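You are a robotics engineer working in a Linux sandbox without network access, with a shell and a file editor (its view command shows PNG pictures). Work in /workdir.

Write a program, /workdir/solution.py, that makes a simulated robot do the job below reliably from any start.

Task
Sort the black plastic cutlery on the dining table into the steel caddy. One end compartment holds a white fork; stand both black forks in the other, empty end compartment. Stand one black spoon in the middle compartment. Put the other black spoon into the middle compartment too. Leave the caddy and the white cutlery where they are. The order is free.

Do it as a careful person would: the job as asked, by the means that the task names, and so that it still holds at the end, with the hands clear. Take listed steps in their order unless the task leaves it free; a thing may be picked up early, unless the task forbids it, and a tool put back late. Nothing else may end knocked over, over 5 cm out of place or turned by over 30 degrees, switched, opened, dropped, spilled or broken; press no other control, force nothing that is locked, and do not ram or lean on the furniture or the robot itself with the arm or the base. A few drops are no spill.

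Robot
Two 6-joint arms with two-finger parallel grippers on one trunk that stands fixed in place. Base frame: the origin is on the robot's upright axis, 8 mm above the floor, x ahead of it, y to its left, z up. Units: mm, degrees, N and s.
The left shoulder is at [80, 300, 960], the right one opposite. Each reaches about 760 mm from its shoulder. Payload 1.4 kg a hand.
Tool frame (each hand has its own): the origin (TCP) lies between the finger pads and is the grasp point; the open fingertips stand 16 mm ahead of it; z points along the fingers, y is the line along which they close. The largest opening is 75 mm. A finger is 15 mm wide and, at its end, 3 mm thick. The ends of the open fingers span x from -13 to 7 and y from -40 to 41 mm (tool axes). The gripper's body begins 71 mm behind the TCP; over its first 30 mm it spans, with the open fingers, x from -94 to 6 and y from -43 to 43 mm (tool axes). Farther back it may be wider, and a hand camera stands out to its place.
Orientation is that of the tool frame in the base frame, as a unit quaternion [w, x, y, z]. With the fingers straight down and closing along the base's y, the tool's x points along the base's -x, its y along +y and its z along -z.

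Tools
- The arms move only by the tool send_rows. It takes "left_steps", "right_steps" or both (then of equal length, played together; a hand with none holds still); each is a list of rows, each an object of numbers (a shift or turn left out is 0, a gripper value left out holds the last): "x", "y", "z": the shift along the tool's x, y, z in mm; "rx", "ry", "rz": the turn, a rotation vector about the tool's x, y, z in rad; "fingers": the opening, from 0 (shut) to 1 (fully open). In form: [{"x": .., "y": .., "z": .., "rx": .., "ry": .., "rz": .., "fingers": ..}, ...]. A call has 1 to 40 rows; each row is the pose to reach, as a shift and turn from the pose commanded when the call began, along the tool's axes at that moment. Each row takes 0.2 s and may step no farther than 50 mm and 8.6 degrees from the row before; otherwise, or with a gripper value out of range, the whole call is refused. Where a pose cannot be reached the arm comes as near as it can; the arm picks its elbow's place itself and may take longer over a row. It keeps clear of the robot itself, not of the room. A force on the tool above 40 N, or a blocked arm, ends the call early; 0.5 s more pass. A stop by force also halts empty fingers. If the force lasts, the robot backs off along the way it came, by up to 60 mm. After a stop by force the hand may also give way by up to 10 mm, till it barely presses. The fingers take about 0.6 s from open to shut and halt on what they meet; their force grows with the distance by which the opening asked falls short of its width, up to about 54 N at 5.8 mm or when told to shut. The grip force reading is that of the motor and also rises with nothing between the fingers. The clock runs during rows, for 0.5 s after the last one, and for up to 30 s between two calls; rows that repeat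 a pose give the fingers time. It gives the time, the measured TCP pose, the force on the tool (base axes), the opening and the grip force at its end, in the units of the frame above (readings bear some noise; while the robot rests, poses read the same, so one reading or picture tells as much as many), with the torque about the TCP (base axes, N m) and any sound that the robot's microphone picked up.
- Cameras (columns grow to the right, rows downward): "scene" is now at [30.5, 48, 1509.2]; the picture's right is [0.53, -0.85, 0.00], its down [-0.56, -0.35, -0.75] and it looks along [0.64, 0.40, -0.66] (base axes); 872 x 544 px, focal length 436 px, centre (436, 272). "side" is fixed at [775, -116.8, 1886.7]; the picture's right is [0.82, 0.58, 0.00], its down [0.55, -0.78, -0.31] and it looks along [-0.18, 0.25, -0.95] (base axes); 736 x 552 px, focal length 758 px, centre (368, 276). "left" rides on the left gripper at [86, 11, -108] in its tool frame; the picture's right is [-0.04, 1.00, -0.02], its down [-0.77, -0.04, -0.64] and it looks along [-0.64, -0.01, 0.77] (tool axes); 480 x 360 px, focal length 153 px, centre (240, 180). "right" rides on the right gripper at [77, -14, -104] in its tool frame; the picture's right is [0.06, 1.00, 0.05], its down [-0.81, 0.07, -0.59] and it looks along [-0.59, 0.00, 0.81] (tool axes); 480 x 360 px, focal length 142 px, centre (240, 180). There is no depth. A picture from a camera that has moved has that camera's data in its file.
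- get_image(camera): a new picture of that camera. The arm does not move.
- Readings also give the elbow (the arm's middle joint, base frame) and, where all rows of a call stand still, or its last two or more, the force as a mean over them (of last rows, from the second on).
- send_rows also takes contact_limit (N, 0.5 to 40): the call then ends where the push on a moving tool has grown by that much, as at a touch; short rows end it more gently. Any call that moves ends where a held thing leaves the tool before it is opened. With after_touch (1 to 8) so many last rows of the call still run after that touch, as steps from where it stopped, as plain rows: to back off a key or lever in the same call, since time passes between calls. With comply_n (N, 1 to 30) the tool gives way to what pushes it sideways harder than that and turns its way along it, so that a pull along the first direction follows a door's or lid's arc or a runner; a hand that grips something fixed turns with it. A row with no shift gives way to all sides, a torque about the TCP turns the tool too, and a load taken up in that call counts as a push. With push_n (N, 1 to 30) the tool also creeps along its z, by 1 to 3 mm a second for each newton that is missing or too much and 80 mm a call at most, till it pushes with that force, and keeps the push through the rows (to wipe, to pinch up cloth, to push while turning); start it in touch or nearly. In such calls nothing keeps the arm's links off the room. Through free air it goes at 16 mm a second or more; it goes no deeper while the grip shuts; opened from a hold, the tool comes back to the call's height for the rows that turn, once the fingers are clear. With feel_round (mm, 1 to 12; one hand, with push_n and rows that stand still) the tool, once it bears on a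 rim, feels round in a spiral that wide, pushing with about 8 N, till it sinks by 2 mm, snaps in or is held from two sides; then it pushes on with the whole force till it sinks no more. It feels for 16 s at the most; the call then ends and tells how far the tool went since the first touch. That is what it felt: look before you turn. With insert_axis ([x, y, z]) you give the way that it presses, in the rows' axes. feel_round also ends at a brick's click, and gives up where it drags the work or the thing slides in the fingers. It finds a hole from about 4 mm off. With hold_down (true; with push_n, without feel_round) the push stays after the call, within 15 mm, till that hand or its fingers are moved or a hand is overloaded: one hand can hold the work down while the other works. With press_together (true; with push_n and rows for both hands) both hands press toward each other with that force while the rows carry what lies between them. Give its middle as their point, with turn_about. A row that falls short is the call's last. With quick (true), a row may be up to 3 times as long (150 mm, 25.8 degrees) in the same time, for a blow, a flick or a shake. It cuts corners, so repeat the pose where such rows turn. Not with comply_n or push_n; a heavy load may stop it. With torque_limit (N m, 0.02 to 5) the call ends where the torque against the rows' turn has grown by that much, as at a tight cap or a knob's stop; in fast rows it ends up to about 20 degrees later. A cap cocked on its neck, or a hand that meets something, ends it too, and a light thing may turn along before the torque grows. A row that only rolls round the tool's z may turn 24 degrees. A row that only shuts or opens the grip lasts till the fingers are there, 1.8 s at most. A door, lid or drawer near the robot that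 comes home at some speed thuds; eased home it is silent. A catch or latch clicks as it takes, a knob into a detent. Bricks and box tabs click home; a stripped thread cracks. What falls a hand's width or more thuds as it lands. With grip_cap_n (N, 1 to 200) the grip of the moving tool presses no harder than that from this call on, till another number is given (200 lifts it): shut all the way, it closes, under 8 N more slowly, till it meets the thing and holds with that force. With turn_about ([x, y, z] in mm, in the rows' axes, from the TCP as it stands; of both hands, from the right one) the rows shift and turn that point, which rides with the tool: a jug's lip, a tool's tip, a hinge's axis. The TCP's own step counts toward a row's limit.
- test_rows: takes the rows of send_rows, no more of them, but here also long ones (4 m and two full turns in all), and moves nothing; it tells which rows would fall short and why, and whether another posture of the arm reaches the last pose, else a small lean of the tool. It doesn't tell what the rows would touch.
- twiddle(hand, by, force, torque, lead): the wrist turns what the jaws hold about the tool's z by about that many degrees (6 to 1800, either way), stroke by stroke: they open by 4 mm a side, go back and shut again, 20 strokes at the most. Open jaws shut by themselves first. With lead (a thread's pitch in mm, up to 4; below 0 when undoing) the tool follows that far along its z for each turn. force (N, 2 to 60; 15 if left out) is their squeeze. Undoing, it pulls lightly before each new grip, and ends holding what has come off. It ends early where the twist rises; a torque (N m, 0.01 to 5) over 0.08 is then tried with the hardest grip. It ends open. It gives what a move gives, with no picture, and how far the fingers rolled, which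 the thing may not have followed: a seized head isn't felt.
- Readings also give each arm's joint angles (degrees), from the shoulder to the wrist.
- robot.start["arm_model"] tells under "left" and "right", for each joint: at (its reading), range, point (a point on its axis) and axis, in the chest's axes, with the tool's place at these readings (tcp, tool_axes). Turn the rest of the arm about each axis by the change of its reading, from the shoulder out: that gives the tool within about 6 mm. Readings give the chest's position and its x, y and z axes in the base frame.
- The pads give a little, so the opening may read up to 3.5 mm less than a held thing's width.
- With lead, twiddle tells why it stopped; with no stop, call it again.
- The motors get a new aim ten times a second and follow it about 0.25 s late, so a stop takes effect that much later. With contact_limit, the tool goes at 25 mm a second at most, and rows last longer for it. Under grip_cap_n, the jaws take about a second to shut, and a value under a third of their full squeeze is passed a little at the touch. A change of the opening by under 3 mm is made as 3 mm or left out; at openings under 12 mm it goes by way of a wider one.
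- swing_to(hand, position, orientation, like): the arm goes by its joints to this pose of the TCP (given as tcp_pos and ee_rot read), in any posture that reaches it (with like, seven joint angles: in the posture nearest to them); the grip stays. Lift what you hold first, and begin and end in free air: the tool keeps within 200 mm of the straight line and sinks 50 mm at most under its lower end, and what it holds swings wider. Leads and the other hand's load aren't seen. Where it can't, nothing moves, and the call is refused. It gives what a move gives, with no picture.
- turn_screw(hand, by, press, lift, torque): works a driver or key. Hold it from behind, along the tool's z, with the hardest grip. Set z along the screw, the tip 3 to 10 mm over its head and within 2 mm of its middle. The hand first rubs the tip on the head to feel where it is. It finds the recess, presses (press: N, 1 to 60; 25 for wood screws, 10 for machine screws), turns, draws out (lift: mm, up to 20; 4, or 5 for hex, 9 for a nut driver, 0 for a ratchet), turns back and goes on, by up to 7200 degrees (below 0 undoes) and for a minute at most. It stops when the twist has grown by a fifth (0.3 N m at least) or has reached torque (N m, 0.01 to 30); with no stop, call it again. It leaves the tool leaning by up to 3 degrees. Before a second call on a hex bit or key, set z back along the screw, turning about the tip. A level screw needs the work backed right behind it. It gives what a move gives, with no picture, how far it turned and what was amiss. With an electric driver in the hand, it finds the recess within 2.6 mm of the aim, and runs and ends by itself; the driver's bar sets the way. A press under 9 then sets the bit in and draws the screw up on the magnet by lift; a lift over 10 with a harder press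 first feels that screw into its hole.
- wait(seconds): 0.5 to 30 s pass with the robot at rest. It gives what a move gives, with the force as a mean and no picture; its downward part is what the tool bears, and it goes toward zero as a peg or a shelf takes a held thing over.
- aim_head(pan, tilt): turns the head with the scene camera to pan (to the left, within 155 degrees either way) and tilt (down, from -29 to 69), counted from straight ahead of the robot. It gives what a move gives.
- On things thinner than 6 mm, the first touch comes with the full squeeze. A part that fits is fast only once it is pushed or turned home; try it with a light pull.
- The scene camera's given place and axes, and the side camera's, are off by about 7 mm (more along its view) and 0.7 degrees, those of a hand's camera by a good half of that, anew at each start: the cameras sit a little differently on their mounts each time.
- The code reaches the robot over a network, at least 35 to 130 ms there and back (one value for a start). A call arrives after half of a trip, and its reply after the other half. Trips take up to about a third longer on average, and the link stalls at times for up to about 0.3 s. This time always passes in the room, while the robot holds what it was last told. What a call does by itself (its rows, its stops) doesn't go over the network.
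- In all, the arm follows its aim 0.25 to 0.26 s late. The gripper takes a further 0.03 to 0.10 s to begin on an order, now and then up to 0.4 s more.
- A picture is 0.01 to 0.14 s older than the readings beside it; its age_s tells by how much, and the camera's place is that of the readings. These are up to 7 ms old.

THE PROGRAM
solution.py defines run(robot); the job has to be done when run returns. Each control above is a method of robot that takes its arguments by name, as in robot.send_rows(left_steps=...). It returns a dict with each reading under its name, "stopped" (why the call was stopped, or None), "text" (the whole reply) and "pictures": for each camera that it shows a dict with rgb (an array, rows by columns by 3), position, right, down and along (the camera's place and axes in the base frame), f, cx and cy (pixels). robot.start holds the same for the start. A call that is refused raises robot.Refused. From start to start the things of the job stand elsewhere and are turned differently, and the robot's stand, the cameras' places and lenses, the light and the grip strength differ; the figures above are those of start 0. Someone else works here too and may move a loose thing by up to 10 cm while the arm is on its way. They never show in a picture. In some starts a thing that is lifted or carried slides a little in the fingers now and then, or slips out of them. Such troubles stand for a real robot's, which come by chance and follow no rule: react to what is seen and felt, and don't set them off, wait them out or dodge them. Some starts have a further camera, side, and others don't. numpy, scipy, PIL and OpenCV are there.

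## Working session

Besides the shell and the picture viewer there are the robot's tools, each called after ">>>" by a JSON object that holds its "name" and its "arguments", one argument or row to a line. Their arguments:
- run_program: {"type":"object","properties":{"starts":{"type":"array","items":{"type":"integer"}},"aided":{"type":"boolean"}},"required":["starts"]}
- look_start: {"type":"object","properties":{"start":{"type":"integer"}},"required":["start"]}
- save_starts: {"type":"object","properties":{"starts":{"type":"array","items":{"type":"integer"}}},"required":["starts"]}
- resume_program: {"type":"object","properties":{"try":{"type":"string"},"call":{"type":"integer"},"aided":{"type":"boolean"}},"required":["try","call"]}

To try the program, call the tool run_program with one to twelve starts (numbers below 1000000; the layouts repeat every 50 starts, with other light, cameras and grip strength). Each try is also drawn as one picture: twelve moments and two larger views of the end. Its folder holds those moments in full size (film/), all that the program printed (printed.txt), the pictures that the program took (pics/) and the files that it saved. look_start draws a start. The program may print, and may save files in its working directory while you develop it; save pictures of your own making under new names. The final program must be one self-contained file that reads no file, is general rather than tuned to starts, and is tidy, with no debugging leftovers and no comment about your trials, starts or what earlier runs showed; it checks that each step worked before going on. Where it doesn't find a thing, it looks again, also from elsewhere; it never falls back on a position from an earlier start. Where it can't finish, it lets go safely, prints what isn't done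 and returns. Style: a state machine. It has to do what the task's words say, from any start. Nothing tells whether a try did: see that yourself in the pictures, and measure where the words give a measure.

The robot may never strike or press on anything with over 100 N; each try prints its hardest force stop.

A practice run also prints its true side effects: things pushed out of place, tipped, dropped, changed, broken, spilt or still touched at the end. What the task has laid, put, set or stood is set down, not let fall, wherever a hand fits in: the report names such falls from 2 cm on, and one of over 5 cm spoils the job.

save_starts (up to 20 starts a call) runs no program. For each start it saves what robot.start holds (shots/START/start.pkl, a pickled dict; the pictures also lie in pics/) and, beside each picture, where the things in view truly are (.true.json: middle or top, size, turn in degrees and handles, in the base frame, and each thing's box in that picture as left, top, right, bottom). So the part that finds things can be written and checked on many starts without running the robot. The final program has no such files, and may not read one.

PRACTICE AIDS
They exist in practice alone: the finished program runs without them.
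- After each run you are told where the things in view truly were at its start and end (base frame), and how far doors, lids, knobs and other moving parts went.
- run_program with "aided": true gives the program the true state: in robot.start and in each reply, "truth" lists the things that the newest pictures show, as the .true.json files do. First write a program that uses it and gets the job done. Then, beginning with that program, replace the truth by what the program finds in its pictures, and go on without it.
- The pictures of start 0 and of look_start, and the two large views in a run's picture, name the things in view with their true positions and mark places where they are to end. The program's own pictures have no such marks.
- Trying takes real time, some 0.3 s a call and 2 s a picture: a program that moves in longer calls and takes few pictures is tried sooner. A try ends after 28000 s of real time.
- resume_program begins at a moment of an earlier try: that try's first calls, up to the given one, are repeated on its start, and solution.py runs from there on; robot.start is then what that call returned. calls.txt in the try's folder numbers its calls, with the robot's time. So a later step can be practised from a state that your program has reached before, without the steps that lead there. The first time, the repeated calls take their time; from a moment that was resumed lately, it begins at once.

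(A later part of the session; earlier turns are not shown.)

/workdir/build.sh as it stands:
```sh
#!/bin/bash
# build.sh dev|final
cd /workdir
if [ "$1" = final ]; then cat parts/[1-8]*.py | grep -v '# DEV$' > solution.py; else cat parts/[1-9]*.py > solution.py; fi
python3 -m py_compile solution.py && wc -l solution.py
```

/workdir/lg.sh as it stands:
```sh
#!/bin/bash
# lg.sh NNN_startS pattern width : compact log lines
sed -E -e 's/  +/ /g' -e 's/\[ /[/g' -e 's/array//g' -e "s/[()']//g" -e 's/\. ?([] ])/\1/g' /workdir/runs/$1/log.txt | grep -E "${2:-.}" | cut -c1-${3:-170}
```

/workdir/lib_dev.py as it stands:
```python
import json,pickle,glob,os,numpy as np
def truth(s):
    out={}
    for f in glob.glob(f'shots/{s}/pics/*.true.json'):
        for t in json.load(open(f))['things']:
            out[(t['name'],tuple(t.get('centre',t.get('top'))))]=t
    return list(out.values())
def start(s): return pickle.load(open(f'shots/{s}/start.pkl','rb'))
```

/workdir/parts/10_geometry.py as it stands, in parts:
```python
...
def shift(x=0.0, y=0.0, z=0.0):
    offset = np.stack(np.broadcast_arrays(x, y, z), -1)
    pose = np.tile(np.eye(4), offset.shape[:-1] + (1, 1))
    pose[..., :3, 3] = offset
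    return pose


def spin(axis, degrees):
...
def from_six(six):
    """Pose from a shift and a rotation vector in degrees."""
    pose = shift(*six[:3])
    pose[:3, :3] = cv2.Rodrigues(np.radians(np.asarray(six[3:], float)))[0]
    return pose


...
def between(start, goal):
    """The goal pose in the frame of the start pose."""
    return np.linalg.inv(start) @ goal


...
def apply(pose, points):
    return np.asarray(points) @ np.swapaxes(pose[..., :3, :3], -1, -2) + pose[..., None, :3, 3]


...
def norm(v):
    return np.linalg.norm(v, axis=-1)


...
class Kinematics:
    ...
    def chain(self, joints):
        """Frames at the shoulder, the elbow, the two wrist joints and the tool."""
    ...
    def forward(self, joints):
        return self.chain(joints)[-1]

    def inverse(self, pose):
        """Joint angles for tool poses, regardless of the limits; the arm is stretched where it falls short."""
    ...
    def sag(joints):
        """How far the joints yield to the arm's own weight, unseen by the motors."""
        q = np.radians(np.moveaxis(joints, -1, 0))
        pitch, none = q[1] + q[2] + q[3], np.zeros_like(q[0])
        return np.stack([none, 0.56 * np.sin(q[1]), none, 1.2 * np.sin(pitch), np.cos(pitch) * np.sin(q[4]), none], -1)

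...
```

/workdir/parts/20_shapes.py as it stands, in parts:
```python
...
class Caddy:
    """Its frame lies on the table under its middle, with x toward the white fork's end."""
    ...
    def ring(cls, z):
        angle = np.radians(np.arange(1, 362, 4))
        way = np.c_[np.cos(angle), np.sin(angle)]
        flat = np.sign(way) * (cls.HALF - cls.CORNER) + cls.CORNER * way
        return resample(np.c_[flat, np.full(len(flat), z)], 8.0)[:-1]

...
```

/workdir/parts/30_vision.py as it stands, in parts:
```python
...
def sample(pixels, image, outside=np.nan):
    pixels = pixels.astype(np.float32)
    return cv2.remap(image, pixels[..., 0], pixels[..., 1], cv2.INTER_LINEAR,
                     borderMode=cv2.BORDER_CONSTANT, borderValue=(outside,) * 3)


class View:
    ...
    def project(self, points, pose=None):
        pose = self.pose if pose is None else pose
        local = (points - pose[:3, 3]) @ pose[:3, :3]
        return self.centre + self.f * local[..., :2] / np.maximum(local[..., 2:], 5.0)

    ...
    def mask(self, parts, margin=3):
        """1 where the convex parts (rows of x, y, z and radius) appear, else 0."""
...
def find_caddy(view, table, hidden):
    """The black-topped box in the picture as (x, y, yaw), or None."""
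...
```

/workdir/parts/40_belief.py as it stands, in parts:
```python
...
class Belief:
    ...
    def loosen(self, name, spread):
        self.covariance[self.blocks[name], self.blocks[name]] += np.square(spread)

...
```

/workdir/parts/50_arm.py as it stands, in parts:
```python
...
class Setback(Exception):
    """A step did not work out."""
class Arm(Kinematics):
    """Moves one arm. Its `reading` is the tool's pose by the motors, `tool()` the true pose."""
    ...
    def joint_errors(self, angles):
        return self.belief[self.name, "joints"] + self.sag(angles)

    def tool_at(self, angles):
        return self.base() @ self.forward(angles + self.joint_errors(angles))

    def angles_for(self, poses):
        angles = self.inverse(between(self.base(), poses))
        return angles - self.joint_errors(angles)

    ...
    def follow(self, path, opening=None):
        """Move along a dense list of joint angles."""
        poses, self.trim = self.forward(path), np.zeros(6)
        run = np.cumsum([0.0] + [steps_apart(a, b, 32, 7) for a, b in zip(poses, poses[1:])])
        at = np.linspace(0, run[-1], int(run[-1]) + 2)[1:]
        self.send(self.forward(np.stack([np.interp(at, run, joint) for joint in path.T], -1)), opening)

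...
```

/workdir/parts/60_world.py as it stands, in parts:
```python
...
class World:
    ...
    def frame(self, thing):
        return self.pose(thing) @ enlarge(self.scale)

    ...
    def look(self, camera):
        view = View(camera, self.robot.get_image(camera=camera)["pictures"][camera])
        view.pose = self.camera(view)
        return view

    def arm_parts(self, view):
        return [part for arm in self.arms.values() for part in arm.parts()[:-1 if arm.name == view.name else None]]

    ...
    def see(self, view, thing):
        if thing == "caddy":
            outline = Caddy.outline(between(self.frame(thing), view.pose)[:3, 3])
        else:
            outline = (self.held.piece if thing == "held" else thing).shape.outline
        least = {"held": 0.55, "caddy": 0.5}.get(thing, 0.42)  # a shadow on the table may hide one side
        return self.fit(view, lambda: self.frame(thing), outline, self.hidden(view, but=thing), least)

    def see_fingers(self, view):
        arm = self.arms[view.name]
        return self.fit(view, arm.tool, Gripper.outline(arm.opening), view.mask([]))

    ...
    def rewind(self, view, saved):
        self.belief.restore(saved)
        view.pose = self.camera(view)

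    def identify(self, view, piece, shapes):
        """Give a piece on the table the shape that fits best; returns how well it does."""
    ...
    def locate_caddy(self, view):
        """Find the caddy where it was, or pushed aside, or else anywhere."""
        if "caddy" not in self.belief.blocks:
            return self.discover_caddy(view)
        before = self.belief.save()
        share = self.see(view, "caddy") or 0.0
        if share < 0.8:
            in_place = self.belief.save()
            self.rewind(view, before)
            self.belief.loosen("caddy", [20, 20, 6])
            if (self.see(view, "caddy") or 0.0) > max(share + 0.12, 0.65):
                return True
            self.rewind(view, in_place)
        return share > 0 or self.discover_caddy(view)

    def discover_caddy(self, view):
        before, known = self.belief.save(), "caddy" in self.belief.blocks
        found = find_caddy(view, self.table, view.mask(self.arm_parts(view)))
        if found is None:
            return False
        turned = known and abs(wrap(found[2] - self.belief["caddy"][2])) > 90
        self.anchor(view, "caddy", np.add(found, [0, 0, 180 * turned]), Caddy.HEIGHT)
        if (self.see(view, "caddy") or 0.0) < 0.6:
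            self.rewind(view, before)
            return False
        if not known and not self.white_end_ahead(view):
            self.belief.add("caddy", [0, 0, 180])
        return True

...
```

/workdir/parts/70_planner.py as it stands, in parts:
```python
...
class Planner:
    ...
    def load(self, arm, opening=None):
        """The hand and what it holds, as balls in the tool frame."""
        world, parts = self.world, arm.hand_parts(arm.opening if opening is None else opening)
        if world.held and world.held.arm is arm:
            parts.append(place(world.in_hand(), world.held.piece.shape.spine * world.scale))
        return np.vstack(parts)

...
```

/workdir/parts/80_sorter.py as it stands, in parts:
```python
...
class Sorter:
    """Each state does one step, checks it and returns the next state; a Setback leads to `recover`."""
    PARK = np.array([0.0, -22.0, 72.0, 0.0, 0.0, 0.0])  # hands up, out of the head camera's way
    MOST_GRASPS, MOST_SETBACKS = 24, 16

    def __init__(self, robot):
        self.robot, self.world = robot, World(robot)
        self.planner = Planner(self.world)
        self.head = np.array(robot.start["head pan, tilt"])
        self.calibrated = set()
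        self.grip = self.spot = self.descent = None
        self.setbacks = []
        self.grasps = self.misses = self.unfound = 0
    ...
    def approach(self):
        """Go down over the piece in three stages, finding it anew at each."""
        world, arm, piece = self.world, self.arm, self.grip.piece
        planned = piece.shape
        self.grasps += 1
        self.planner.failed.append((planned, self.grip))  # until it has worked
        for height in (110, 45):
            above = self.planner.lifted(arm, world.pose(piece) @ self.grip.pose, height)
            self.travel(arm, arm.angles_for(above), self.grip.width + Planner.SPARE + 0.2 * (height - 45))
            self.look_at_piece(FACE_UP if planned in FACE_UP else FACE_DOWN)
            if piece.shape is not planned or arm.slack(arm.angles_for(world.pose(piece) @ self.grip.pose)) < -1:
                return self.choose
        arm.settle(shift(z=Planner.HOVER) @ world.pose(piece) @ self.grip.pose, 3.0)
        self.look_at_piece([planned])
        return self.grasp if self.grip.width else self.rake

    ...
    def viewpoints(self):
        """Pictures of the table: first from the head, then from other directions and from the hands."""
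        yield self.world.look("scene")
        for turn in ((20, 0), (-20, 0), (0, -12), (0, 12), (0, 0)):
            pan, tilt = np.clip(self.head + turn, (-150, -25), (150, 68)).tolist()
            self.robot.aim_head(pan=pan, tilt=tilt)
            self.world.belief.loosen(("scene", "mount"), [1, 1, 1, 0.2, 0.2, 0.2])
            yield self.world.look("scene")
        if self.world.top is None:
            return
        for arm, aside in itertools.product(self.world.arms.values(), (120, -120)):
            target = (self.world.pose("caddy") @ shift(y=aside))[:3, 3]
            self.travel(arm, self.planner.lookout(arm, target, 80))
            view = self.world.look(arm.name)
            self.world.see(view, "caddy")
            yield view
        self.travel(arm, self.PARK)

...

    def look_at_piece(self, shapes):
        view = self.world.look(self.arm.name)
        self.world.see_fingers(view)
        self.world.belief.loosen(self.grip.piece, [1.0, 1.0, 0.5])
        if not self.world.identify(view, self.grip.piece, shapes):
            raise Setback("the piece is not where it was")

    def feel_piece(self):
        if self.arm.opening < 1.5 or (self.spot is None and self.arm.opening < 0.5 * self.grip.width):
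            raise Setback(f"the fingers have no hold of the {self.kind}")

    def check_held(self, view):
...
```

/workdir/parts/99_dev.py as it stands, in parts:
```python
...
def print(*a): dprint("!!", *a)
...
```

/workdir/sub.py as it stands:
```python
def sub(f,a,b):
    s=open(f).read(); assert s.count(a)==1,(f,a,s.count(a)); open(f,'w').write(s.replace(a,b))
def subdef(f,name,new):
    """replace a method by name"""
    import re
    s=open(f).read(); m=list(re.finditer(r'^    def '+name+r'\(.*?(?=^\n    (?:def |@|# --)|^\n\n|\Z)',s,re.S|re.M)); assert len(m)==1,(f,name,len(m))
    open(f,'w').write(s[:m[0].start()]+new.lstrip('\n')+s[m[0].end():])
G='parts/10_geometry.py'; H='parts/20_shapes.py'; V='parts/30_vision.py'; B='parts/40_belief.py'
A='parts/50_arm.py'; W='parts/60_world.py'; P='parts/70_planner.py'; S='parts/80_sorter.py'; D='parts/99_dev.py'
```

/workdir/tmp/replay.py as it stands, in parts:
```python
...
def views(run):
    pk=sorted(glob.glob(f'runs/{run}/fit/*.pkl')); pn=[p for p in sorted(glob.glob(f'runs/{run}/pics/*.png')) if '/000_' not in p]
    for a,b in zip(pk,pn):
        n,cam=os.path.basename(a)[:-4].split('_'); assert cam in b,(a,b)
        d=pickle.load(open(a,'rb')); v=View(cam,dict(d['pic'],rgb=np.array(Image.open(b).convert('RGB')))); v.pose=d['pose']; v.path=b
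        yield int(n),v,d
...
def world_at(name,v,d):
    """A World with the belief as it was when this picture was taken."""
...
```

```bash
cd /workdir && python3 - <<'E'
from sub import *
subdef(A,'base','''
    def base(self, angles):
        """The error of the arm's mounting.

        In the home posture it makes up for the joints' errors, but it does not change the reach of a straight arm.
        """
        error, fold = self.belief[self.name, "base"], angles[..., 2] + self.FORE_SKEW
        offset = error[:3] - self.belief[self.name, "joints"] @ self.levers
        along = (spin("z", angles[..., 0]) @ spin("y", angles[..., 1] + fold / 2))[..., :3, 2]
        pose = shift(*self.root) @ from_six(np.r_[0, 0, 0, error[3:]]) @ shift(*-self.root)
        return shift(*np.moveaxis(offset - along * (along @ offset / (1 + (fold / 21) ** 2))[..., None], -1, 0)) @ pose
''')
sub(A,"return self.base() @ self.forward(","return self.base(angles) @ self.forward(")
sub(A,"angles = self.inverse(between(self.base(), poses))","angles = self.inverse(between(self.base(self.inverse(poses)), poses))")
sub(G,"return np.stack([none, 0.56 * np.sin(q[1]), none, 1.2 * np.sin(pitch), np.cos(pitch) * np.sin(q[4]), none], -1)",
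      "return 1.16 * np.stack([none, 0.5 * np.sin(q[1]), none, np.sin(pitch), np.cos(pitch) * np.sin(q[4]), none], -1)")
subdef(S,'look_at_piece','''
    def look_at_piece(self, shapes):
        world, view = self.world, self.world.look(self.arm.name)
        world.see_fingers(view)
        for doubt in (1.0, 4.0):
            world.belief.loosen(self.grip.piece, [doubt, doubt, doubt / 2])
            world.belief.loosen((self.arm.name, "play"), np.multiply(Arm.PLAY, doubt - 1))
            if world.identify(view, self.grip.piece, shapes):
                return
        raise Setback("the piece is not where it was")
''')
sub(S,'''        """Pictures of the table: first from the head, then from other directions and from the hands."""
        yield self.world.look("scene")
''','''        """Pictures of the table: from the head, past the nearer arm, in other directions and from the hands."""
        yield self.world.look("scene")
        arm = self.world.arms["left" if self.head[0] > 0 else "right"]
        arm.follow(np.linspace(arm.angles, self.AHEAD * [np.sign(arm.root[1]), 1, 1, 1, 1, 1], 30))
        yield self.world.look("scene")
        arm.follow(np.linspace(arm.angles, self.PARK, 30))
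''')
sub(S,'''# hands up, out of the head camera's way
''','''# hands up, out of the head camera's way
    AHEAD = np.array([-20.0, 45.0, 45.0, -25.0, 0.0, 0.0])  # out of its way when it looks to this arm's side
''')
sub(W,'''        share = self.see(view, "caddy") or 0.0
        if share < 0.8:
''','''        share = self.see(view, "caddy")
        if share is None:
            return False
        if share < 0.8:
''')
sub(W,'''        found = find_caddy(view, self.table, view.mask(self.arm_parts(view)))
''','''        hidden = view.mask(self.arm_parts(view))
        found = find_caddy(view, self.table, hidden)
''')
sub(W,'''        if (self.see(view, "caddy") or 0.0) < 0.6:
            self.rewind(view, before)
''','''        share = self.see(view, "caddy") or 0.0
        rim = view.project(apply(self.frame("caddy"), [Caddy.ring(Caddy.HEIGHT)]))
        if share < 0.6 or (not known and sample(rim, hidden, 1.0).any()):  # both ends have to be seen
            self.rewind(view, before)
''')
E
bash build.sh dev; awk 'length>120' parts/[1-8]*.py; python3 tmp/t_app.py m1 035
```

```text
1674 solution.py
60 share pct 1,5,20,50 [0.48 0.51 0.64 0.71] fails 0 sur>10 5 margin pct 1,5,20 [-0.1   0.04  0.1 ]
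035 [83, 86, 87, 83, 86, 75, 88, 83, 80, 73, 70, 67, 73, 63, 72, 67, 82, 76, 48, 72, 71, 63, 82, 69, 65, 75, 65, 67, 80, 73, 51, 82, 70, 77, 73, 74, 79, 70, 68, 62, 56, 71, 60, 59, 70, 70, 73, 75, 69, 48, 72, 65, 47, 68, 52, 77, 72, 75, 65, 64]
absent []
```

```bash
cd /workdir && python3 tmp/t_app.py m1 | head -1; cp -r parts tmp/parts_thin && python3 - <<'E'
from sub import *
sub('tmp/parts_thin/60_world.py','''            outline = (self.held.piece if thing == "held" else thing).shape.outline
''','''            outline = (self.held.piece if thing == "held" else thing).shape.outline
            run = np.cumsum(norm(np.gradient(view.project(apply(self.frame(thing), outline.points)), axis=0)))
            outline = outline[np.diff(run // (0.8 * run[-1] / len(run)), prepend=-1) > 0]
''')
E
PARTS=tmp/parts_thin python3 tmp/t_app.py thin; python3 - <<'E'
import pickle
a,b=(pickle.load(open(f'/workdir/tmp/app_{k}.pkl','rb')) for k in('m1','thin'))
for k in a:
    x,y=a[k],b[k]
    if x['there'] and x['share'] and y['share'] and (min(r['share']-(r['other'] or 0) for r in(x,y))<.03 or min(x['share'],y['share'])<.5): print(k,*[f"{r['share']:.2f}/{r['other'] or 0:.2f}" for r in(x,y)])
E
```

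```text
594 share pct 1,5,20,50 [0.56 0.67 0.74 0.84] fails 0 sur>10 12 margin pct 1,5,20 [0.02 0.09 0.16]
594 share pct 1,5,20,50 [0.54 0.65 0.74 0.84] fails 0 sur>10 12 margin pct 1,5,20 [0.04 0.09 0.16]
035 [83, 86, 87, 83, 86, 75, 88, 81, 76, 73, 70, 68, 73, 61, 68, 65, 79, 72, 44, 72, 72, 63, 81, 67, 63, 74, 63, 65, 78, 70, 52, 50, 69, 76, 73, 71, 64, 70, 68, 62, 56, 71, 60, 59, 69, 68, 71, 75, 66, 47, 72, 64, 48, 67, 52, 76, 71, 75, 65, 64]
absent [('20', 218, 80), ('20', 243, 77), ('25', 11, 0), ('27', 11, 0), ('29', 150, 27), ('t5', 114, 0), ('50', 119, 82), ('50', 121, 3), ('51', 49, 93), ('51', 51, 5), ('53', 45, 93), ('53', 47, 84), ('53', 49, 67), ('63', 11, 0), ('00', 137, 7), ('54', 11, 32), ('58', 13, 0), ('59', 50, 7)]
('030_start5', 163) 0.79/0.77 0.82/0.79
('033_start100', 51) 0.88/0.88 0.87/0.88
('033_start55', 157) 0.65/0.70 0.74/0.69
('033_start79', 48) 0.74/0.73 0.66/0.65
('033_start79', 220) 0.80/0.79 0.84/0.80
('035_start33', 185) 0.48/0.40 0.44/0.39
('035_start33', 231) 0.82/0.91 0.50/0.90
('035_start33', 246) 0.79/0.88 0.64/0.85
('035_start33', 310) 0.48/0.34 0.47/0.34
('035_start33', 321) 0.47/0.33 0.48/0.34
```

```bash
cd /workdir && rm -r tmp/parts_thin && bash build.sh dev && timeout 500 python3 mock.py 3 0.05 2>&1 | tail -3; ls
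```

```text
1674 solution.py
3 calls 200 seen 4 left 0 held False
__pycache__
build.sh
dev.py
lg.sh
lib_dev.py
mock.py
mont.py
old
parts
pics
preset.py
runs
shots
sm.sh
solution.py
src
start0
sub.py
tmp
```

>>> {"name": "run_program", "arguments": {
  "starts": [33,35,85,74],
  "aided": true
}}

```text
start 33: the program ran to its end; ended at 538 s after 354 calls; force stops 0; side effects: none; picture: runs/036_start33/film.png
truly, at the start (base frame, mm): plastic fork middle [679.0, 139.0, 794.0], turned 94.0 degrees; left caddy compartment top [689.0, 437.0, 798.0], turned 63.0 degrees; plastic fork middle [564.0, 250.0, 794.0], turned -175.0 degrees; plastic spoon middle [453.0, 577.0, 794.0], turned 168.0 degrees; middle caddy compartment top [717.0, 492.0, 798.0], turned 63.0 degrees; plastic spoon middle [384.0, 407.0, 794.0], turned -15.0 degrees; cutlery caddy middle [717.0, 492.0, 853.0], turned 63.0 degrees; plastic fork middle [725.0, 557.0, 880.0], turned 153.0 degrees
truly, at the end (base frame, mm): plastic fork middle [695.0, 405.0, 883.0], turned -124.0 degrees; left caddy compartment top [689.0, 437.0, 798.0], turned 63.0 degrees; plastic fork middle [652.0, 449.0, 883.0], turned 135.0 degrees; plastic spoon middle [712.0, 487.0, 865.0], turned -65.0 degrees; middle caddy compartment top [717.0, 492.0, 798.0], turned 63.0 degrees; plastic spoon middle [683.0, 483.0, 880.0], turned -171.0 degrees

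start 35: the program ran to its end; ended at 344 s after 203 calls; force stops 0; side effects: none; picture: runs/036_start35/film.png
truly, at the start (base frame, mm): plastic fork middle [403.0, 715.0, 811.0], turned -179.0 degrees; left caddy compartment top [171.0, 762.0, 815.0], turned 78.0 degrees; plastic fork middle [219.0, 578.0, 811.0], turned 124.0 degrees; plastic spoon middle [-17.0, 694.0, 811.0], turned 78.0 degrees; middle caddy compartment top [183.0, 821.0, 815.0], turned 78.0 degrees; plastic spoon middle [91.0, 617.0, 811.0], turned 90.0 degrees; cutlery caddy middle [183.0, 821.0, 868.0], turned 78.0 degrees; plastic fork middle [174.0, 885.0, 895.0], turned 171.0 degrees; plastic spoon middle [379.0, 898.0, 811.0], turned -164.0 degrees; plastic fork middle [436.0, 824.0, 809.0], turned -171.0 degrees; plastic fork middle [430.0, 841.0, 816.0], turned 160.0 degrees; plastic fork middle [426.0, 854.0, 811.0], turned -177.0 degrees; plastic spoon middle [427.0, 887.0, 816.0], turned -153.0 degrees; plastic fork middle [464.0, 808.0, 811.0], turned -174.0 degrees; plastic spoon middle [466.0, 852.0, 816.0], turned 162.0 degrees; plastic spoon middle [418.0, 985.0, 811.0], turned -136.0 degrees
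truly, at the end (base frame, mm): plastic fork middle [145.0, 743.0, 897.0], turned -111.0 degrees; left caddy compartment top [171.0, 762.0, 815.0], turned 78.0 degrees; plastic fork middle [187.0, 734.0, 897.0], turned -100.0 degrees; plastic spoon middle [202.0, 795.0, 894.0], turned -38.0 degrees; middle caddy compartment top [183.0, 821.0, 815.0], turned 78.0 degrees; plastic spoon middle [160.0, 804.0, 893.0], turned -157.0 degrees

start 85: the program ran to its end; ended at 473 s after 277 calls; force stops 0; side effects: none; picture: runs/036_start85/film.png
truly, at the start (base frame, mm): plastic fork middle [403.0, 715.0, 811.0], turned -179.0 degrees; left caddy compartment top [171.0, 762.0, 815.0], turned 78.0 degrees; plastic fork middle [219.0, 578.0, 811.0], turned 124.0 degrees; plastic spoon middle [-17.0, 694.0, 811.0], turned 78.0 degrees; plastic spoon middle [91.0, 617.0, 811.0], turned 90.0 degrees; cutlery caddy middle [183.0, 821.0, 868.0], turned 78.0 degrees; plastic fork middle [174.0, 885.0, 895.0], turned 171.0 degrees; plastic spoon middle [379.0, 898.0, 811.0], turned -164.0 degrees; plastic fork middle [436.0, 824.0, 809.0], turned -171.0 degrees; plastic fork middle [430.0, 841.0, 816.0], turned 160.0 degrees; plastic fork middle [426.0, 854.0, 811.0], turned -177.0 degrees; plastic spoon middle [427.0, 887.0, 816.0], turned -153.0 degrees; plastic fork middle [464.0, 808.0, 811.0], turned -174.0 degrees; plastic spoon middle [466.0, 852.0, 816.0], turned 162.0 degrees; plastic spoon middle [418.0, 985.0, 811.0], turned -136.0 degrees; plastic fork middle [490.0, 893.0, 811.0], turned -166.0 degrees
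truly, at the end (base frame, mm): plastic fork middle [190.0, 737.0, 897.0], turned -89.0 degrees; left caddy compartment top [172.0, 765.0, 815.0], turned 78.0 degrees; plastic fork middle [145.0, 746.0, 897.0], turned -102.0 degrees; plastic spoon middle [203.0, 797.0, 894.0], turned -59.0 degrees; plastic spoon middle [155.0, 807.0, 894.0], turned -145.0 degrees

start 74: the program ran to its end; ended at 339 s after 220 calls; force stops 0; side effects: none; picture: runs/036_start74/film.png
truly, at the start (base frame, mm): plastic fork middle [523.0, 293.0, 813.0], turned 76.0 degrees; left caddy compartment top [507.0, 604.0, 817.0], turned 56.0 degrees; plastic fork middle [453.0, 396.0, 813.0], turned -136.0 degrees; plastic spoon middle [234.0, 679.0, 813.0], turned -9.0 degrees; middle caddy compartment top [540.0, 654.0, 817.0], turned 56.0 degrees; plastic spoon middle [308.0, 491.0, 813.0], turned 115.0 degrees; plastic fork middle [742.0, 411.0, 813.0], turned 138.0 degrees; plastic fork middle [735.0, 443.0, 811.0], turned 141.0 degrees; cutlery caddy middle [540.0, 654.0, 871.0], turned 56.0 degrees; plastic fork middle [743.0, 459.0, 819.0], turned 112.0 degrees; plastic fork middle [751.0, 471.0, 813.0], turned 134.0 degrees; plastic spoon middle [776.0, 439.0, 818.0], turned 114.0 degrees; plastic spoon middle [777.0, 492.0, 818.0], turned 159.0 degrees; plastic spoon middle [752.0, 535.0, 813.0], turned 148.0 degrees; plastic fork middle [556.0, 716.0, 897.0], turned 150.0 degrees
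truly, at the end (base frame, mm): plastic fork middle [476.0, 595.0, 900.0], turned -129.0 degrees; left caddy compartment top [507.0, 604.0, 817.0], turned 56.0 degrees; plastic fork middle [512.0, 572.0, 899.0], turned -110.0 degrees; plastic spoon middle [548.0, 621.0, 896.0], turned -74.0 degrees; middle caddy compartment top [540.0, 654.0, 817.0], turned 56.0 degrees; plastic spoon middle [510.0, 648.0, 896.0], turned -139.0 degrees
```

```bash
cd /workdir && cat sm.sh; bash sm.sh 036; bash lg.sh 036_start33 'cost .* (left|right) | IN ' 200
```

```text
#!/bin/bash
# sm.sh NNN : summary of a batch
cd /workdir
for d in $(ls -d runs/$1_start* | sort -V); do n=$(basename $d); echo "--- $n $(bash lg.sh $n END)"; bash lg.sh $n '!!|sound' 200 | uniq -c | head -${2:-12}; bash lg.sh $n 'IN \[.+\]' 200 | tail -1; done
--- 036_start33 END cpu 79 grasps 9 setbacks 2
      1 !! lift: the fork does not sit right in the fingers
      1 !! lower: the left arm did not arrive
 IN [f, [-91., -18., 93], 94, 0, f, [-71., 40., 93], 93, 1, s, [-10., 3., 75], 114, -10, s, [-27., 28., 90], 92, 2]
--- 036_start35 END cpu 45 grasps 5 setbacks 0
 IN [f, [-79., 27., 94], 97, 0, f, [-79., -16., 94], 95, 0, s, [-16., -18., 91], 92, 3, s, [-16., 25., 90], 96, 4]
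--- 036_start74 END cpu 48 grasps 6 setbacks 1
      1 !! lift: stopped in row 4 left hand: the held thing left the tool; the commanded pose is now the measured one
 IN [f, [-85., 21., 92], 96, 0, f, [-84., -21., 91], 98, 1, s, [-23., -24., 88], 93, 2, s, [-22., 23., 88], 95, 0]
--- 036_start85 END cpu 66 grasps 8 setbacks 2
      2 !! grasp: something is in the way of the fingers
 IN [f, [-78., -18., 94], 96, 0, f, [-78., 28., 94], 95, 0, s, [-16., -18., 91], 93, 2, s, [-17., 31., 91], 93, 2]
 IN []
 cost 3.7 left spoon [370.1 410.8 -14.5] pad [54 0 8.4] z [-17.4 0 -98.5] x -1 spot None q [10.4 48.7 77.9 62.9 -4.4 24.6] cpu 0.6
 cost 3.8 left spoon [381.6 407.4 -15] pad [54.4 0 8.4] z [-17.4 0 -98.5] x -1 spot None q [9.7 47.8 79.7 57.8 -4 25.1] cpu 0.7
 IN [s, [-25., 19., 91], 92, 2]
 cost 11.1 left spoon [447 576.3 168.4] pad [54.2 0 8.5] z [-34.2 0 -94] x -1 spot None q [54.4 34.3 107.2 25.5 18.4 -114.8] cpu 0.7
 IN [s, [-7., -4., 75], 114, -10, s, [-23., 20., 90], 92, 2]
 cost 16.9 left fork [560.6 253.4 -175.1] pad [5.3 0 9.4] z [-17.4 0 -98.5] x 1 spot [527.2, 337.3], 120 q [-5.6 55.1 62.4 48.2 -1.4 -9.8] cpu 1.2
 IN [s, [-8., -3., 75], 114, -10, s, [-24., 21., 90], 92, 2]
 cost 1.9 left fork [526.4 336.2 119.3] pad [51.6 0 8.5] z [-34.2 0 -94] x -1 spot None q [24 41.9 93.9 38 20.4 -95] cpu 0.7
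 IN [f, [-74., 33., 94], 93, 1, s, [-8., -3., 75], 114, -10, s, [-24., 21., 90], 92, 2]
 cost 33.6 left fork [678.1 144.6 94.5] pad [5.3 0 10.4] z [0 -42.3 -90.6] x -1 spot [606.8, 259.2], 105 q [-12.6 67.1 44.9 39.1 -6.5 -105] cpu 0.9
 IN [f, [-74., 36., 93], 93, 1, s, [-8., -1., 74], 114, -10, s, [-24., 24., 89], 92, 2]
 cost 20.4 left fork [619.4 257.2 101.8] pad [5.3 0 9.2] z [0 -17.4 -98.5] x -1 spot [608.9, 258], 105 q [-0.5 58.6 57.2 49.7 -1.5 -101.3] cpu 0.9
 IN [f, [-75., 37., 94], 93, 1, s, [-8., 1., 75], 114, -10, s, [-25., 25., 90], 92, 2]
 cost 5.4 left fork [610.3 258.9 103.9] pad [51.6 0 8.5] z [-25.9 0 -96.6] x -1 spot None q [10.4 67.5 42.8 64.3 15.7 -92.8] cpu 0.7
 IN [f, [-70., 38., 92], 93, 1, s, [-10., 2., 74], 114, -10, s, [-26., 26., 89], 92, 2]
 cost 38.7 left fork [657.4 270.8 -103.7] pad [5.3 0 9.9] z [0 30.9 -95.1] x -1 spot [507.8, 389], -75 q [-7.1 61.6 53 42.7 3 97] cpu 1.4
 IN [f, [-71., 40., 92], 93, 1, s, [-10., 3., 74], 114, -10, s, [-27., 27., 89], 92, 2]
 cost 4.0 left fork [518.8 388.7 -74.5] pad [51.5 0 8.5] z [-34.2 0 -94] x -1 spot None q [-6.9 61.1 57.5 64.8 -18.2 67.1] cpu 0.6
 IN [f, [-91., -18., 93], 94, 0, f, [-71., 40., 93], 93, 1, s, [-10., 3., 75], 114, -10, s, [-27., 28., 90], 92, 2]
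```

View /workdir/runs/036_start85/film.png

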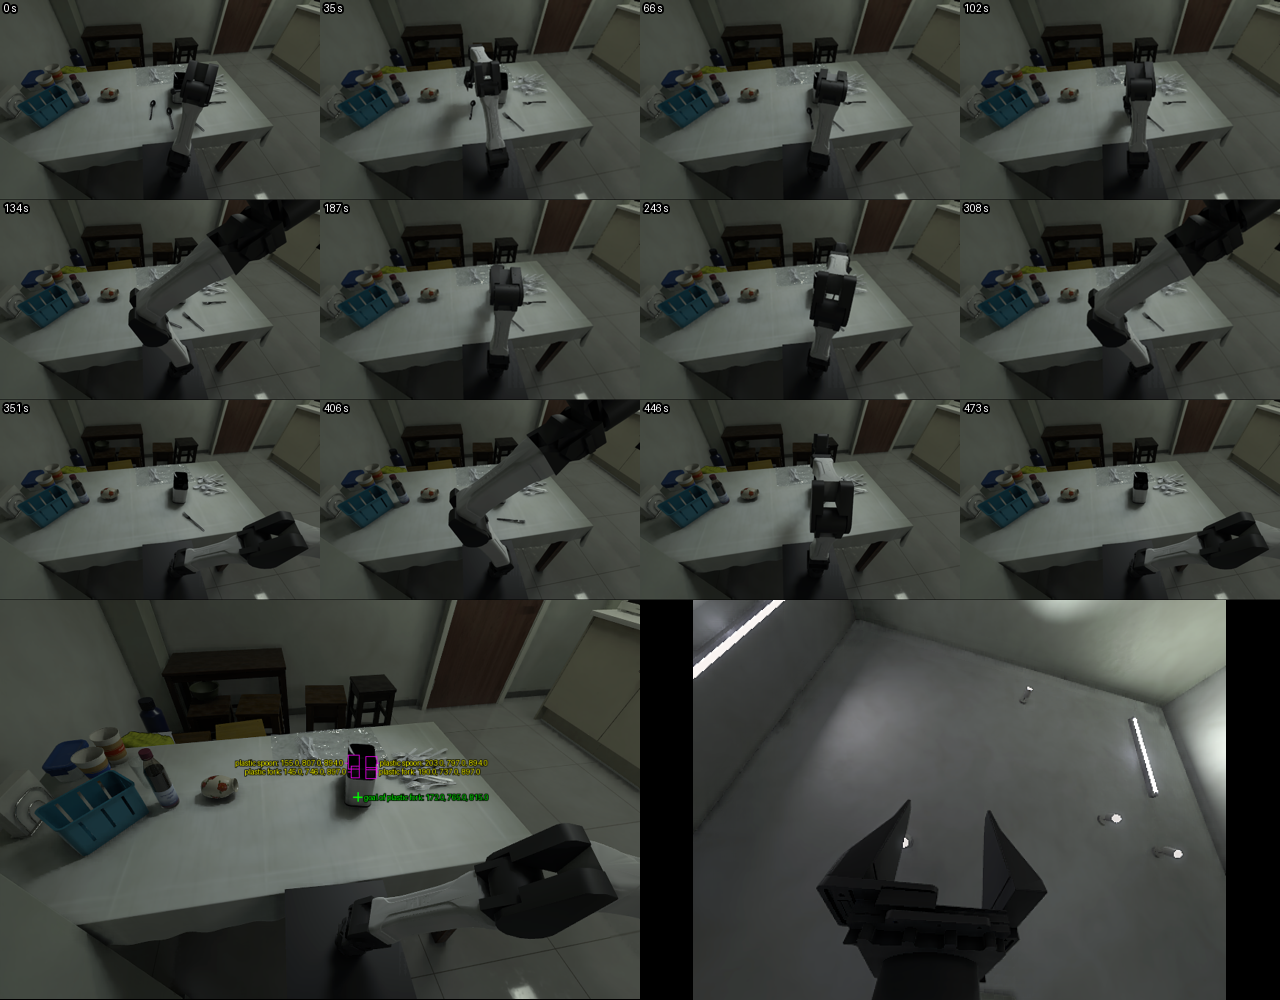

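```bash
cd /workdir && bash lg.sh 036_start85 . 150 | grep -v scene | grep -B17 '!! grasp' | grep -v -E 'fingers:'; echo; bash lg.sh 036_start33 . 170 | grep -v scene | grep -B12 -A3 '!! l' | grep -v -E 'fingers:'
```

```text
 164 left fork0: ok n74 0.86 sur 1 [221.4 572 123.6] z 803.6 s 1.033 ERR [2.4 -6 -1.2] -0.4 0.0
 164 left spoon0: ok n78 0.61 sur 1 [221.5 571.9 123.5] z 803.6 s 1.033 ERR [2.5 -6.1 -1.2] -0.5 0.0
 165 l n14 tool [185.6 592.3 65.8] lag [0.4 0.1 4.2] 0.7 w 42.2 
 166 left fork0: ok n65 0.76 sur 1 [222.3 571.6 123.4] z 803.6 s 1.033 ERR [3.3 -6.4 -1.2] -0.6 0.0
 166 left spoon0: ok n65 0.61 sur 1 [222.2 571.8 123.5] z 803.6 s 1.033 ERR [3.2 -6.2 -1.2] -0.5 0.0
 167 l n3 tool [198.6 619 41.1] lag [1.2 8.2 10.5] 2.7 w 42.2 off [3.1 6.8 6.8] 2.3 
 168 l n2 tool [196.5 617.6 43] lag [2.7 8 7.2] 2.8 w 42.2 off [1 5.4 1.9] 1.5 
 169 l n2 tool [197.5 616.9 43.2] lag [4.1 13.4 9.3] 3.8 w 42.2 off [2 4.6 1.8] 1.3 {the left forearm leant on something, up to 4 N: }
 170 l n2 tool [196.6 617 42.7] lag [5.6 15.6 10.1] 4.5 w 42.2 off [1.1 4.8 1.4] 1.4 {the left forearm leant on something, up to 5 N: }
 171 l n2 tool [195.9 617.1 42.8] lag [4 16.3 9.2] 4.7 w 42.2 off [0.4 4.9 1.5] 1.2 {the left forearm leant on something, up to 5 N: }
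 172 left fork0: ok n54 0.77 sur 2 [222.3 570 123.4] z 803.8 s 1.032 ERR [3.3 -8 -1] -0.6 0.0
== grasp t=295.2
 173 l n2 tool [197 614.4 42.8] lag [4.3 18.2 9.4] 4.7 w 42.2 off [1.5 3.9 3.5] 1.2 {the left forearm leant on something, up to 7 N: }
 174 l n2 tool [196.6 616.8 41.2] lag [6.3 21.9 15.9] 6.2 w 42.2 off [1.1 6.2 5.5] 1.8 {the left forearm leant on something, up to 7 N: }
 175 l n2 tool [197 619.2 38.9] lag [6.4 27.7 18.5] 7.7 w 42.2 off [1.5 8.6 6.6] 2.6 {the left forearm leant on something, up to 9 N: }
!! grasp: something is in the way of the fingers
--
 183 left fork0: ok n74 0.85 sur 0 [222.1 570.9 123.5] z 803.8 s 1.032 ERR [3.1 -7.1 -1.1] -0.5 0.0
 183 left spoon0: ok n78 0.59 sur 0 [221.7 571.5 123.6] z 803.8 s 1.032 ERR [2.7 -6.5 -1] -0.4 0.0
 184 l n14 tool [185.2 590.9 65] lag [-0.7 -0.1 3.7] 0.9 w 42.2 
 185 left fork0: ok n62 0.80 sur 1 [222.9 570.7 123.4] z 803.8 s 1.032 ERR [3.9 -7.3 -1.1] -0.6 0.0
 185 left spoon0: ok n65 0.65 sur 0 [222.8 570.7 123.5] z 803.8 s 1.032 ERR [3.8 -7.3 -1] -0.5 0.0
 186 l n3 tool [200.7 618.9 39.9] lag [2.7 8.3 9] 3.2 w 42.2 off [4.5 7.6 5.6] 3.0 
 187 l n2 tool [196.9 617.5 41.8] lag [4.1 7.5 6.3] 3.0 w 42.2 off [0.7 6.1 1.9] 1.8 
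 188 l n2 tool [198 615.9 42.8] lag [2.7 9.5 6.3] 3.1 w 42.2 off [1.8 4.5 1.5] 1.2 
 189 l n2 tool [198 615.6 42.7] lag [6 14.4 8.9] 4.4 w 42.2 off [1.8 4.3 1.4] 1.2 
 190 l n2 tool [197.2 615.5 42.9] lag [6 15.4 8.9] 4.7 w 42.2 off [1 4.1 1.6] 1.1 {the left forearm leant on something, up to 5 N: }
 191 left fork0: ok n55 0.74 sur 2 [222.6 569.4 123.4] z 803.9 s 1.032 ERR [3.6 -8.6 -0.9] -0.6 0.0
== grasp t=334.5
 192 l n2 tool [196.9 615.7 42] lag [5.6 17.9 7.9] 4.8 w 42.2 off [1.1 5.7 2.7] 1.4 {the left forearm leant on something, up to 6 N: }
 193 l n2 tool [197.6 616.3 40.9] lag [7 22.3 14.1] 6.3 w 42.2 off [1.8 6.3 5.1] 1.8 {the left forearm leant on something, up to 7 N: }
 194 l n2 tool [198.2 619.6 38.8] lag [8.9 28 17.1] 7.8 w 42.2 off [2.4 9.5 6.5] 2.7 {the left forearm leant on something, up to 9 N: }
!! grasp: something is in the way of the fingers

 239 l n2 tool [602.6 307 22.6] lag [-1.6 -1.4 -8.8] 1.1 w 42.2 off [-0.1 -0.2 -1.2] 0.3 
 240 l n2 tool [603.2 307.7 22] lag [-0.2 -0.7 -1.4] 0.5 w 42.2 off [0.5 0.5 1.9] 0.1 
 241 l n2 tool [603.1 308 20.6] lag [1.9 0.8 12.1] 1.2 w 42.2 off [0.4 0.8 4] 0.3 
 242 l n2 tool [602.9 306.6 20.3] lag [1.1 -0.3 16.3] 1.0 w 42.2 off [0.2 -0.6 7.2] 0.2 
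 243 l n2 tool [603 306.7 20] lag [1.9 -1.2 23.3] 1.3 w 42.0 off [0.4 -0.5 10.4] 0.3 
 244 l n2 tool [606.9 307.6 17.9] lag [5.5 -0.3 23.2] 2.4 w 23.8 tip [-321.3 -73.8 7] 
 245 l n2 tool [606.7 307.4 18.1] lag [5.4 -0.5 23.4] 2.4 w 23.2 tip [-321.7 -73.5 7] 
== lift t=373.2
 246 l n4 tool [600.6 309.1 43.8] lag [1 -0.1 -4.9] 0.4 w 23.2 tip [-322.5 -67.8 33.3] off [0.1 1.8 0.7] 0.4 
 247 l n4 tool [587.9 308.2 89.2] lag [2.6 -1.6 -3.5] 0.4 w 23.2 tip [-329.1 -56.7 78.5] off [-1.4 -0.7 0.4] 0.1 
 248 left held: FAIL n43 0.26 sur 3 [0 0 0 0 0 0] ERR [1.6 20.9 5.2] -0.1 0.6
 248 left held: FAIL n43 0.41 sur 9 [0 0 0 0 0 0] ERR [1.6 20.9 5.2] -0.1 0.6
!! lift: the fork does not sit right in the fingers
== recover t=376.0
== carry t=376.0
 249 l n17 tool [567.1 517.3 219.5] lag [1.6 -1.4 5] 0.8 w 23.2 tip [-110.9 164.5 99] 
--
 250 left held: FAIL n43 0.46 sur 9 [0 0 0 0 0 0] ERR [8.4 7.8 22.5] 0.4 -1.7
 250 left held: ok n-43 0.78 sur 3 [21.3 -0.1 7.8 0.5 -13.7 -0.5] ERR [9.1 6.9 -2.5] 3.3 11.9
 251 l n12 tool [662.4 376.1 330.6] lag [-2.8 2.3 5.9] 0.8 w 23.2 tip [-64.3 -21.8 184.2] 
 cost 8.2 seat [-4.7 -3.8] head -18 q [-4.9 29.2 73.8 -7.2 -47.8 -4.6] [0.6 49.9 55.7 14.3 -38.5 -19.5]
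== aim t=385.1
 253 left held: ok n48 0.90 sur 0 [21.7 -0 8.6 0.9 -14.6 -0.4] ERR [12.5 8.8 3.7] -7.4 12.5
 254 l n2 tool [663.4 373 322.8] lag [-3.5 1.3 1.6] 0.4 w 23.2 tip [-66.7 -22.1 175.2] off [-1 -0.8 -2.2] 0.2 
 255 l n3 tool [673.4 381.4 293.1] lag [-2.5 -1.1 2.7] 0.4 w 23.2 tip [-65.7 -23.1 140.6] off [1.1 0.4 -1.3] 0.5 
 cost 8.2 seat [-4.7 -3.8] head -17 q [-4.9 29.7 71.8 -4.3 -48.2 -5.8] [0.6 51.4 52 17.8 -38.6 -20.5]
== lower t=387.7
 256 l n6 tool [682.1 390.8 286] lag [-3.2 1 27.7] 3.7 w 23.2 tip [-56.2 -28 132.6] off [1.4 2.1 23.9] 3.3 
 259 l n9 tool [692.7 404.2 286.7] lag [-0.9 1.6 4] 0.7 w 23.2 tip [-41.1 -37.8 133.4] off [5.9 12.4 56.8] 8.9 
!! lower: the left arm did not arrive
== recover t=393.4
 260 l n5 tool [671.8 382.9 289.5] lag [1.9 2.4 -9.8] 0.7 w 23.2 tip [-63.3 -19.8 137.6] off [-0.5 1.9 -4.9] 0.5 
 261 l n5 tool [664.4 374 320.8] lag [4.4 1.2 -10] 1.3 w 23.2 tip [-66 -20.4 172.7] off [0 0.2 -4.1] 0.8 
```

```bash
cd /workdir && grep -c -E 'leant|touch' runs/0{21,28,30,33,35,36}_*/log.txt | grep -v ':0'; bash lg.sh 036_start85 'cost .* (left|right) fork' 200; bash lg.sh 036_start33 '^ (22[0-9]|23[0-8]) (left fork|scene fork0|l n)' 150; python3 - <<'E'
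import sys; sys.path[:0]=['.','tmp']
from replay import *
IM=[]
for name,ns in(('036_start33',(30,70,252)),('036_start74',None),('033_start58',None),('033_start59',None)):
    for n,v,d in views(name):
        if v.name!='scene' or len(IM)>=12: continue
        w=world_at(name,v,d)
        for a in w.arms.values():
            if abs(a.angles[1]+22)<8: continue
            H=a.base(a.angles)@a.chain(a.angles+a.joint_errors(a.angles))[3]; c=v.project(H[:3,3])
            if not(60<c[0]<810 and 60<c[1]<480): continue
            g=np.clip(v.rgb/np.percentile(v.rgb,90),0,1)**.5; im=cv2.resize((g[...,::-1]*255).astype(np.uint8),None,fx=2,fy=2,interpolation=cv2.INTER_CUBIC)
            for ax,col in((0,(0,0,255)),(1,(0,255,0)),(2,(255,100,0))):
                P=np.outer(np.arange(-100,61 if ax<2 else 1,20) if ax!=1 else np.arange(-60,61,20),np.eye(3)[ax])
                for p in v.project(apply(H,P)): cv2.circle(im,tuple(int(x) for x in 2*p),2,col,-1)
            im=cv2.copyMakeBorder(im,200,200,200,200,0); x,y=(2*c+200).astype(int); IM.append(im[y-170:y+170,x-170:x+170])
IM+= [0*IM[0]]*(-len(IM)%4)
cv2.imwrite('tmp/m.png',np.vstack([np.hstack(IM[i:i+4]) for i in range(0,len(IM),4)]))
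E
```

```text
runs/021_start11/log.txt:2
runs/021_start12/log.txt:1
runs/030_start63/log.txt:6
runs/036_start85/log.txt:12
 cost 6.5 left fork [405 705.8 179.9] pad [50 0 8.5] z [-34.2 0 -94] x -1 spot None q [64.1 47.6 80 45.7 18 -114.9] cpu 0.7
 cost 13.0 left fork [220.4 572.9 123.2] pad [50.1 0 8.2] z [-7 0 -99.8] x -1 spot None q [73.5 33.1 100 52 2.8 -47.3] cpu 0.7
 cost 13.2 left fork [221.5 571.2 123.4] pad [50.1 0 8.2] z [-7 0 -99.8] x -1 spot None q [73.3 32.8 100.5 51.7 2.9 -47.8] cpu 1.7
 cost 13.7 left fork [220.7 572.5 123.3] pad [5.2 0 8] z [0 0 -100] x -1 spot [212.6, 579.6], -15 q [66.2 25.9 110.9 45.7 -0.2 -54.7] cpu 1.3
 cost 1.0 left fork [213.4 577 -15] pad [50.1 0 8.5] z [-34.2 0 -94] x -1 spot None q [39 39.7 95.1 60.3 -16.4 54.5] cpu 0.8
 220 l n2 tool [607 260.5 22.2] lag [-0.1 0 6.4] 0.6 w 8.4 tip [-323.6 -66.3 8.5] off [0.3 -0.4 0.8] 0.1 
 221 l n2 tool [607.6 261.7 18.7] lag [2.5 0.8 9.3] 1.0 w 8.4 tip [-322.2 -66.4 5] off [0.8 0.9 0.8] 0.2 
 222 l n2 tool [608.6 260.4 16.1] lag [3.9 1 10.5] 1.3 w 8.4 tip [-322.9 -67.8 2.5] off [1.8 -0.4 1.7] 0.3 
 223 l n2 tool [610 260.8 16.2] lag [5.9 0.4 14.9] 1.6 w 8.4 tip [-322 -69 2.7] off [3.2 -0.1 5.3] 0.5 
 224 l n2 tool [609.7 261.4 15.4] lag [6.4 0.9 20] 1.8 w 8.4 tip [-321.5 -68.5 1.9] off [3 0.5 8] 0.6 
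 225 l n2 tool [610 260.3 14.9] lag [7.7 1.2 26.2] 2.1 w 8.4 tip [-322.3 -69.2 1.3] off [3.3 -0.5 11] 0.6 
 226 l n2 tool [610.7 260.6 18.3] lag [8.4 1.5 29.7] 2.4 w 18.4 tip [-321.8 -69.8 4.9] 
 227 l n5 tool [608.2 260.9 42.2] lag [-3.5 -0.3 -10.6] 1.1 w 18.4 off [-2.5 0.4 -1.1] 0.1 
 228 l n4 tool [603.4 261.7 85.3] lag [-3.2 0.1 -11.4] 1.2 w 18.4 off [-4.8 0.8 -2] 0.3 
 229 l n24 tool [375.7 299.1 719.3] lag [4 -1.9 -2.3] 0.7 w 18.4 
 230 scene fork0: ok n74 0.53 sur 0 [761.1 -79.1 -2.2] z 790.3 s 1.063 ERR [151.1 -333.1 2.7] -105.2 0.0
 230 scene fork0: ok n74 0.84 sur 0 [610.3 258.9 103.9] z 790.3 s 1.063 ERR [0.3 4.9 2.7] 0.9 0.0
 231 l n24 tool [598.8 308.8 131.3] lag [-0.5 -0.5 4.1] 1.0 w 56.4 
 232 left fork0: ok n74 0.80 sur 2 [611.6 257.4 104.4] z 790.1 s 1.064 ERR [1.6 3.4 2.5] 1.4 0.0
 233 l n23 tool [592.2 309 68.8] lag [2.1 0.9 6.9] 1.2 w 42.2 
 234 left fork0: ok n64 0.60 sur 5 [614.3 257.6 104.1] z 790.0 s 1.064 ERR [4.3 3.6 2.4] 1.1 0.0
 235 l n3 tool [601.7 305.8 35.4] lag [-0.3 -0.2 5] 0.7 w 42.2 off [0 -2 0.7] 0.3 
 236 left fork0: ok n61 0.53 sur 1 [614.8 257 103.6] z 790.0 s 1.064 ERR [4.8 3 2.4] 0.6 0.0
 237 l n2 tool [602.5 306.5 32.5] lag [1.3 -1.9 5.7] 0.5 w 42.2 off [-0.2 -0.8 0.3] 0.2 
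 238 l n2 tool [603.3 307.5 26.3] lag [2.3 -1.1 6.4] 0.8 w 42.2 off [0.6 0.2 -2.3] 0.2 
```

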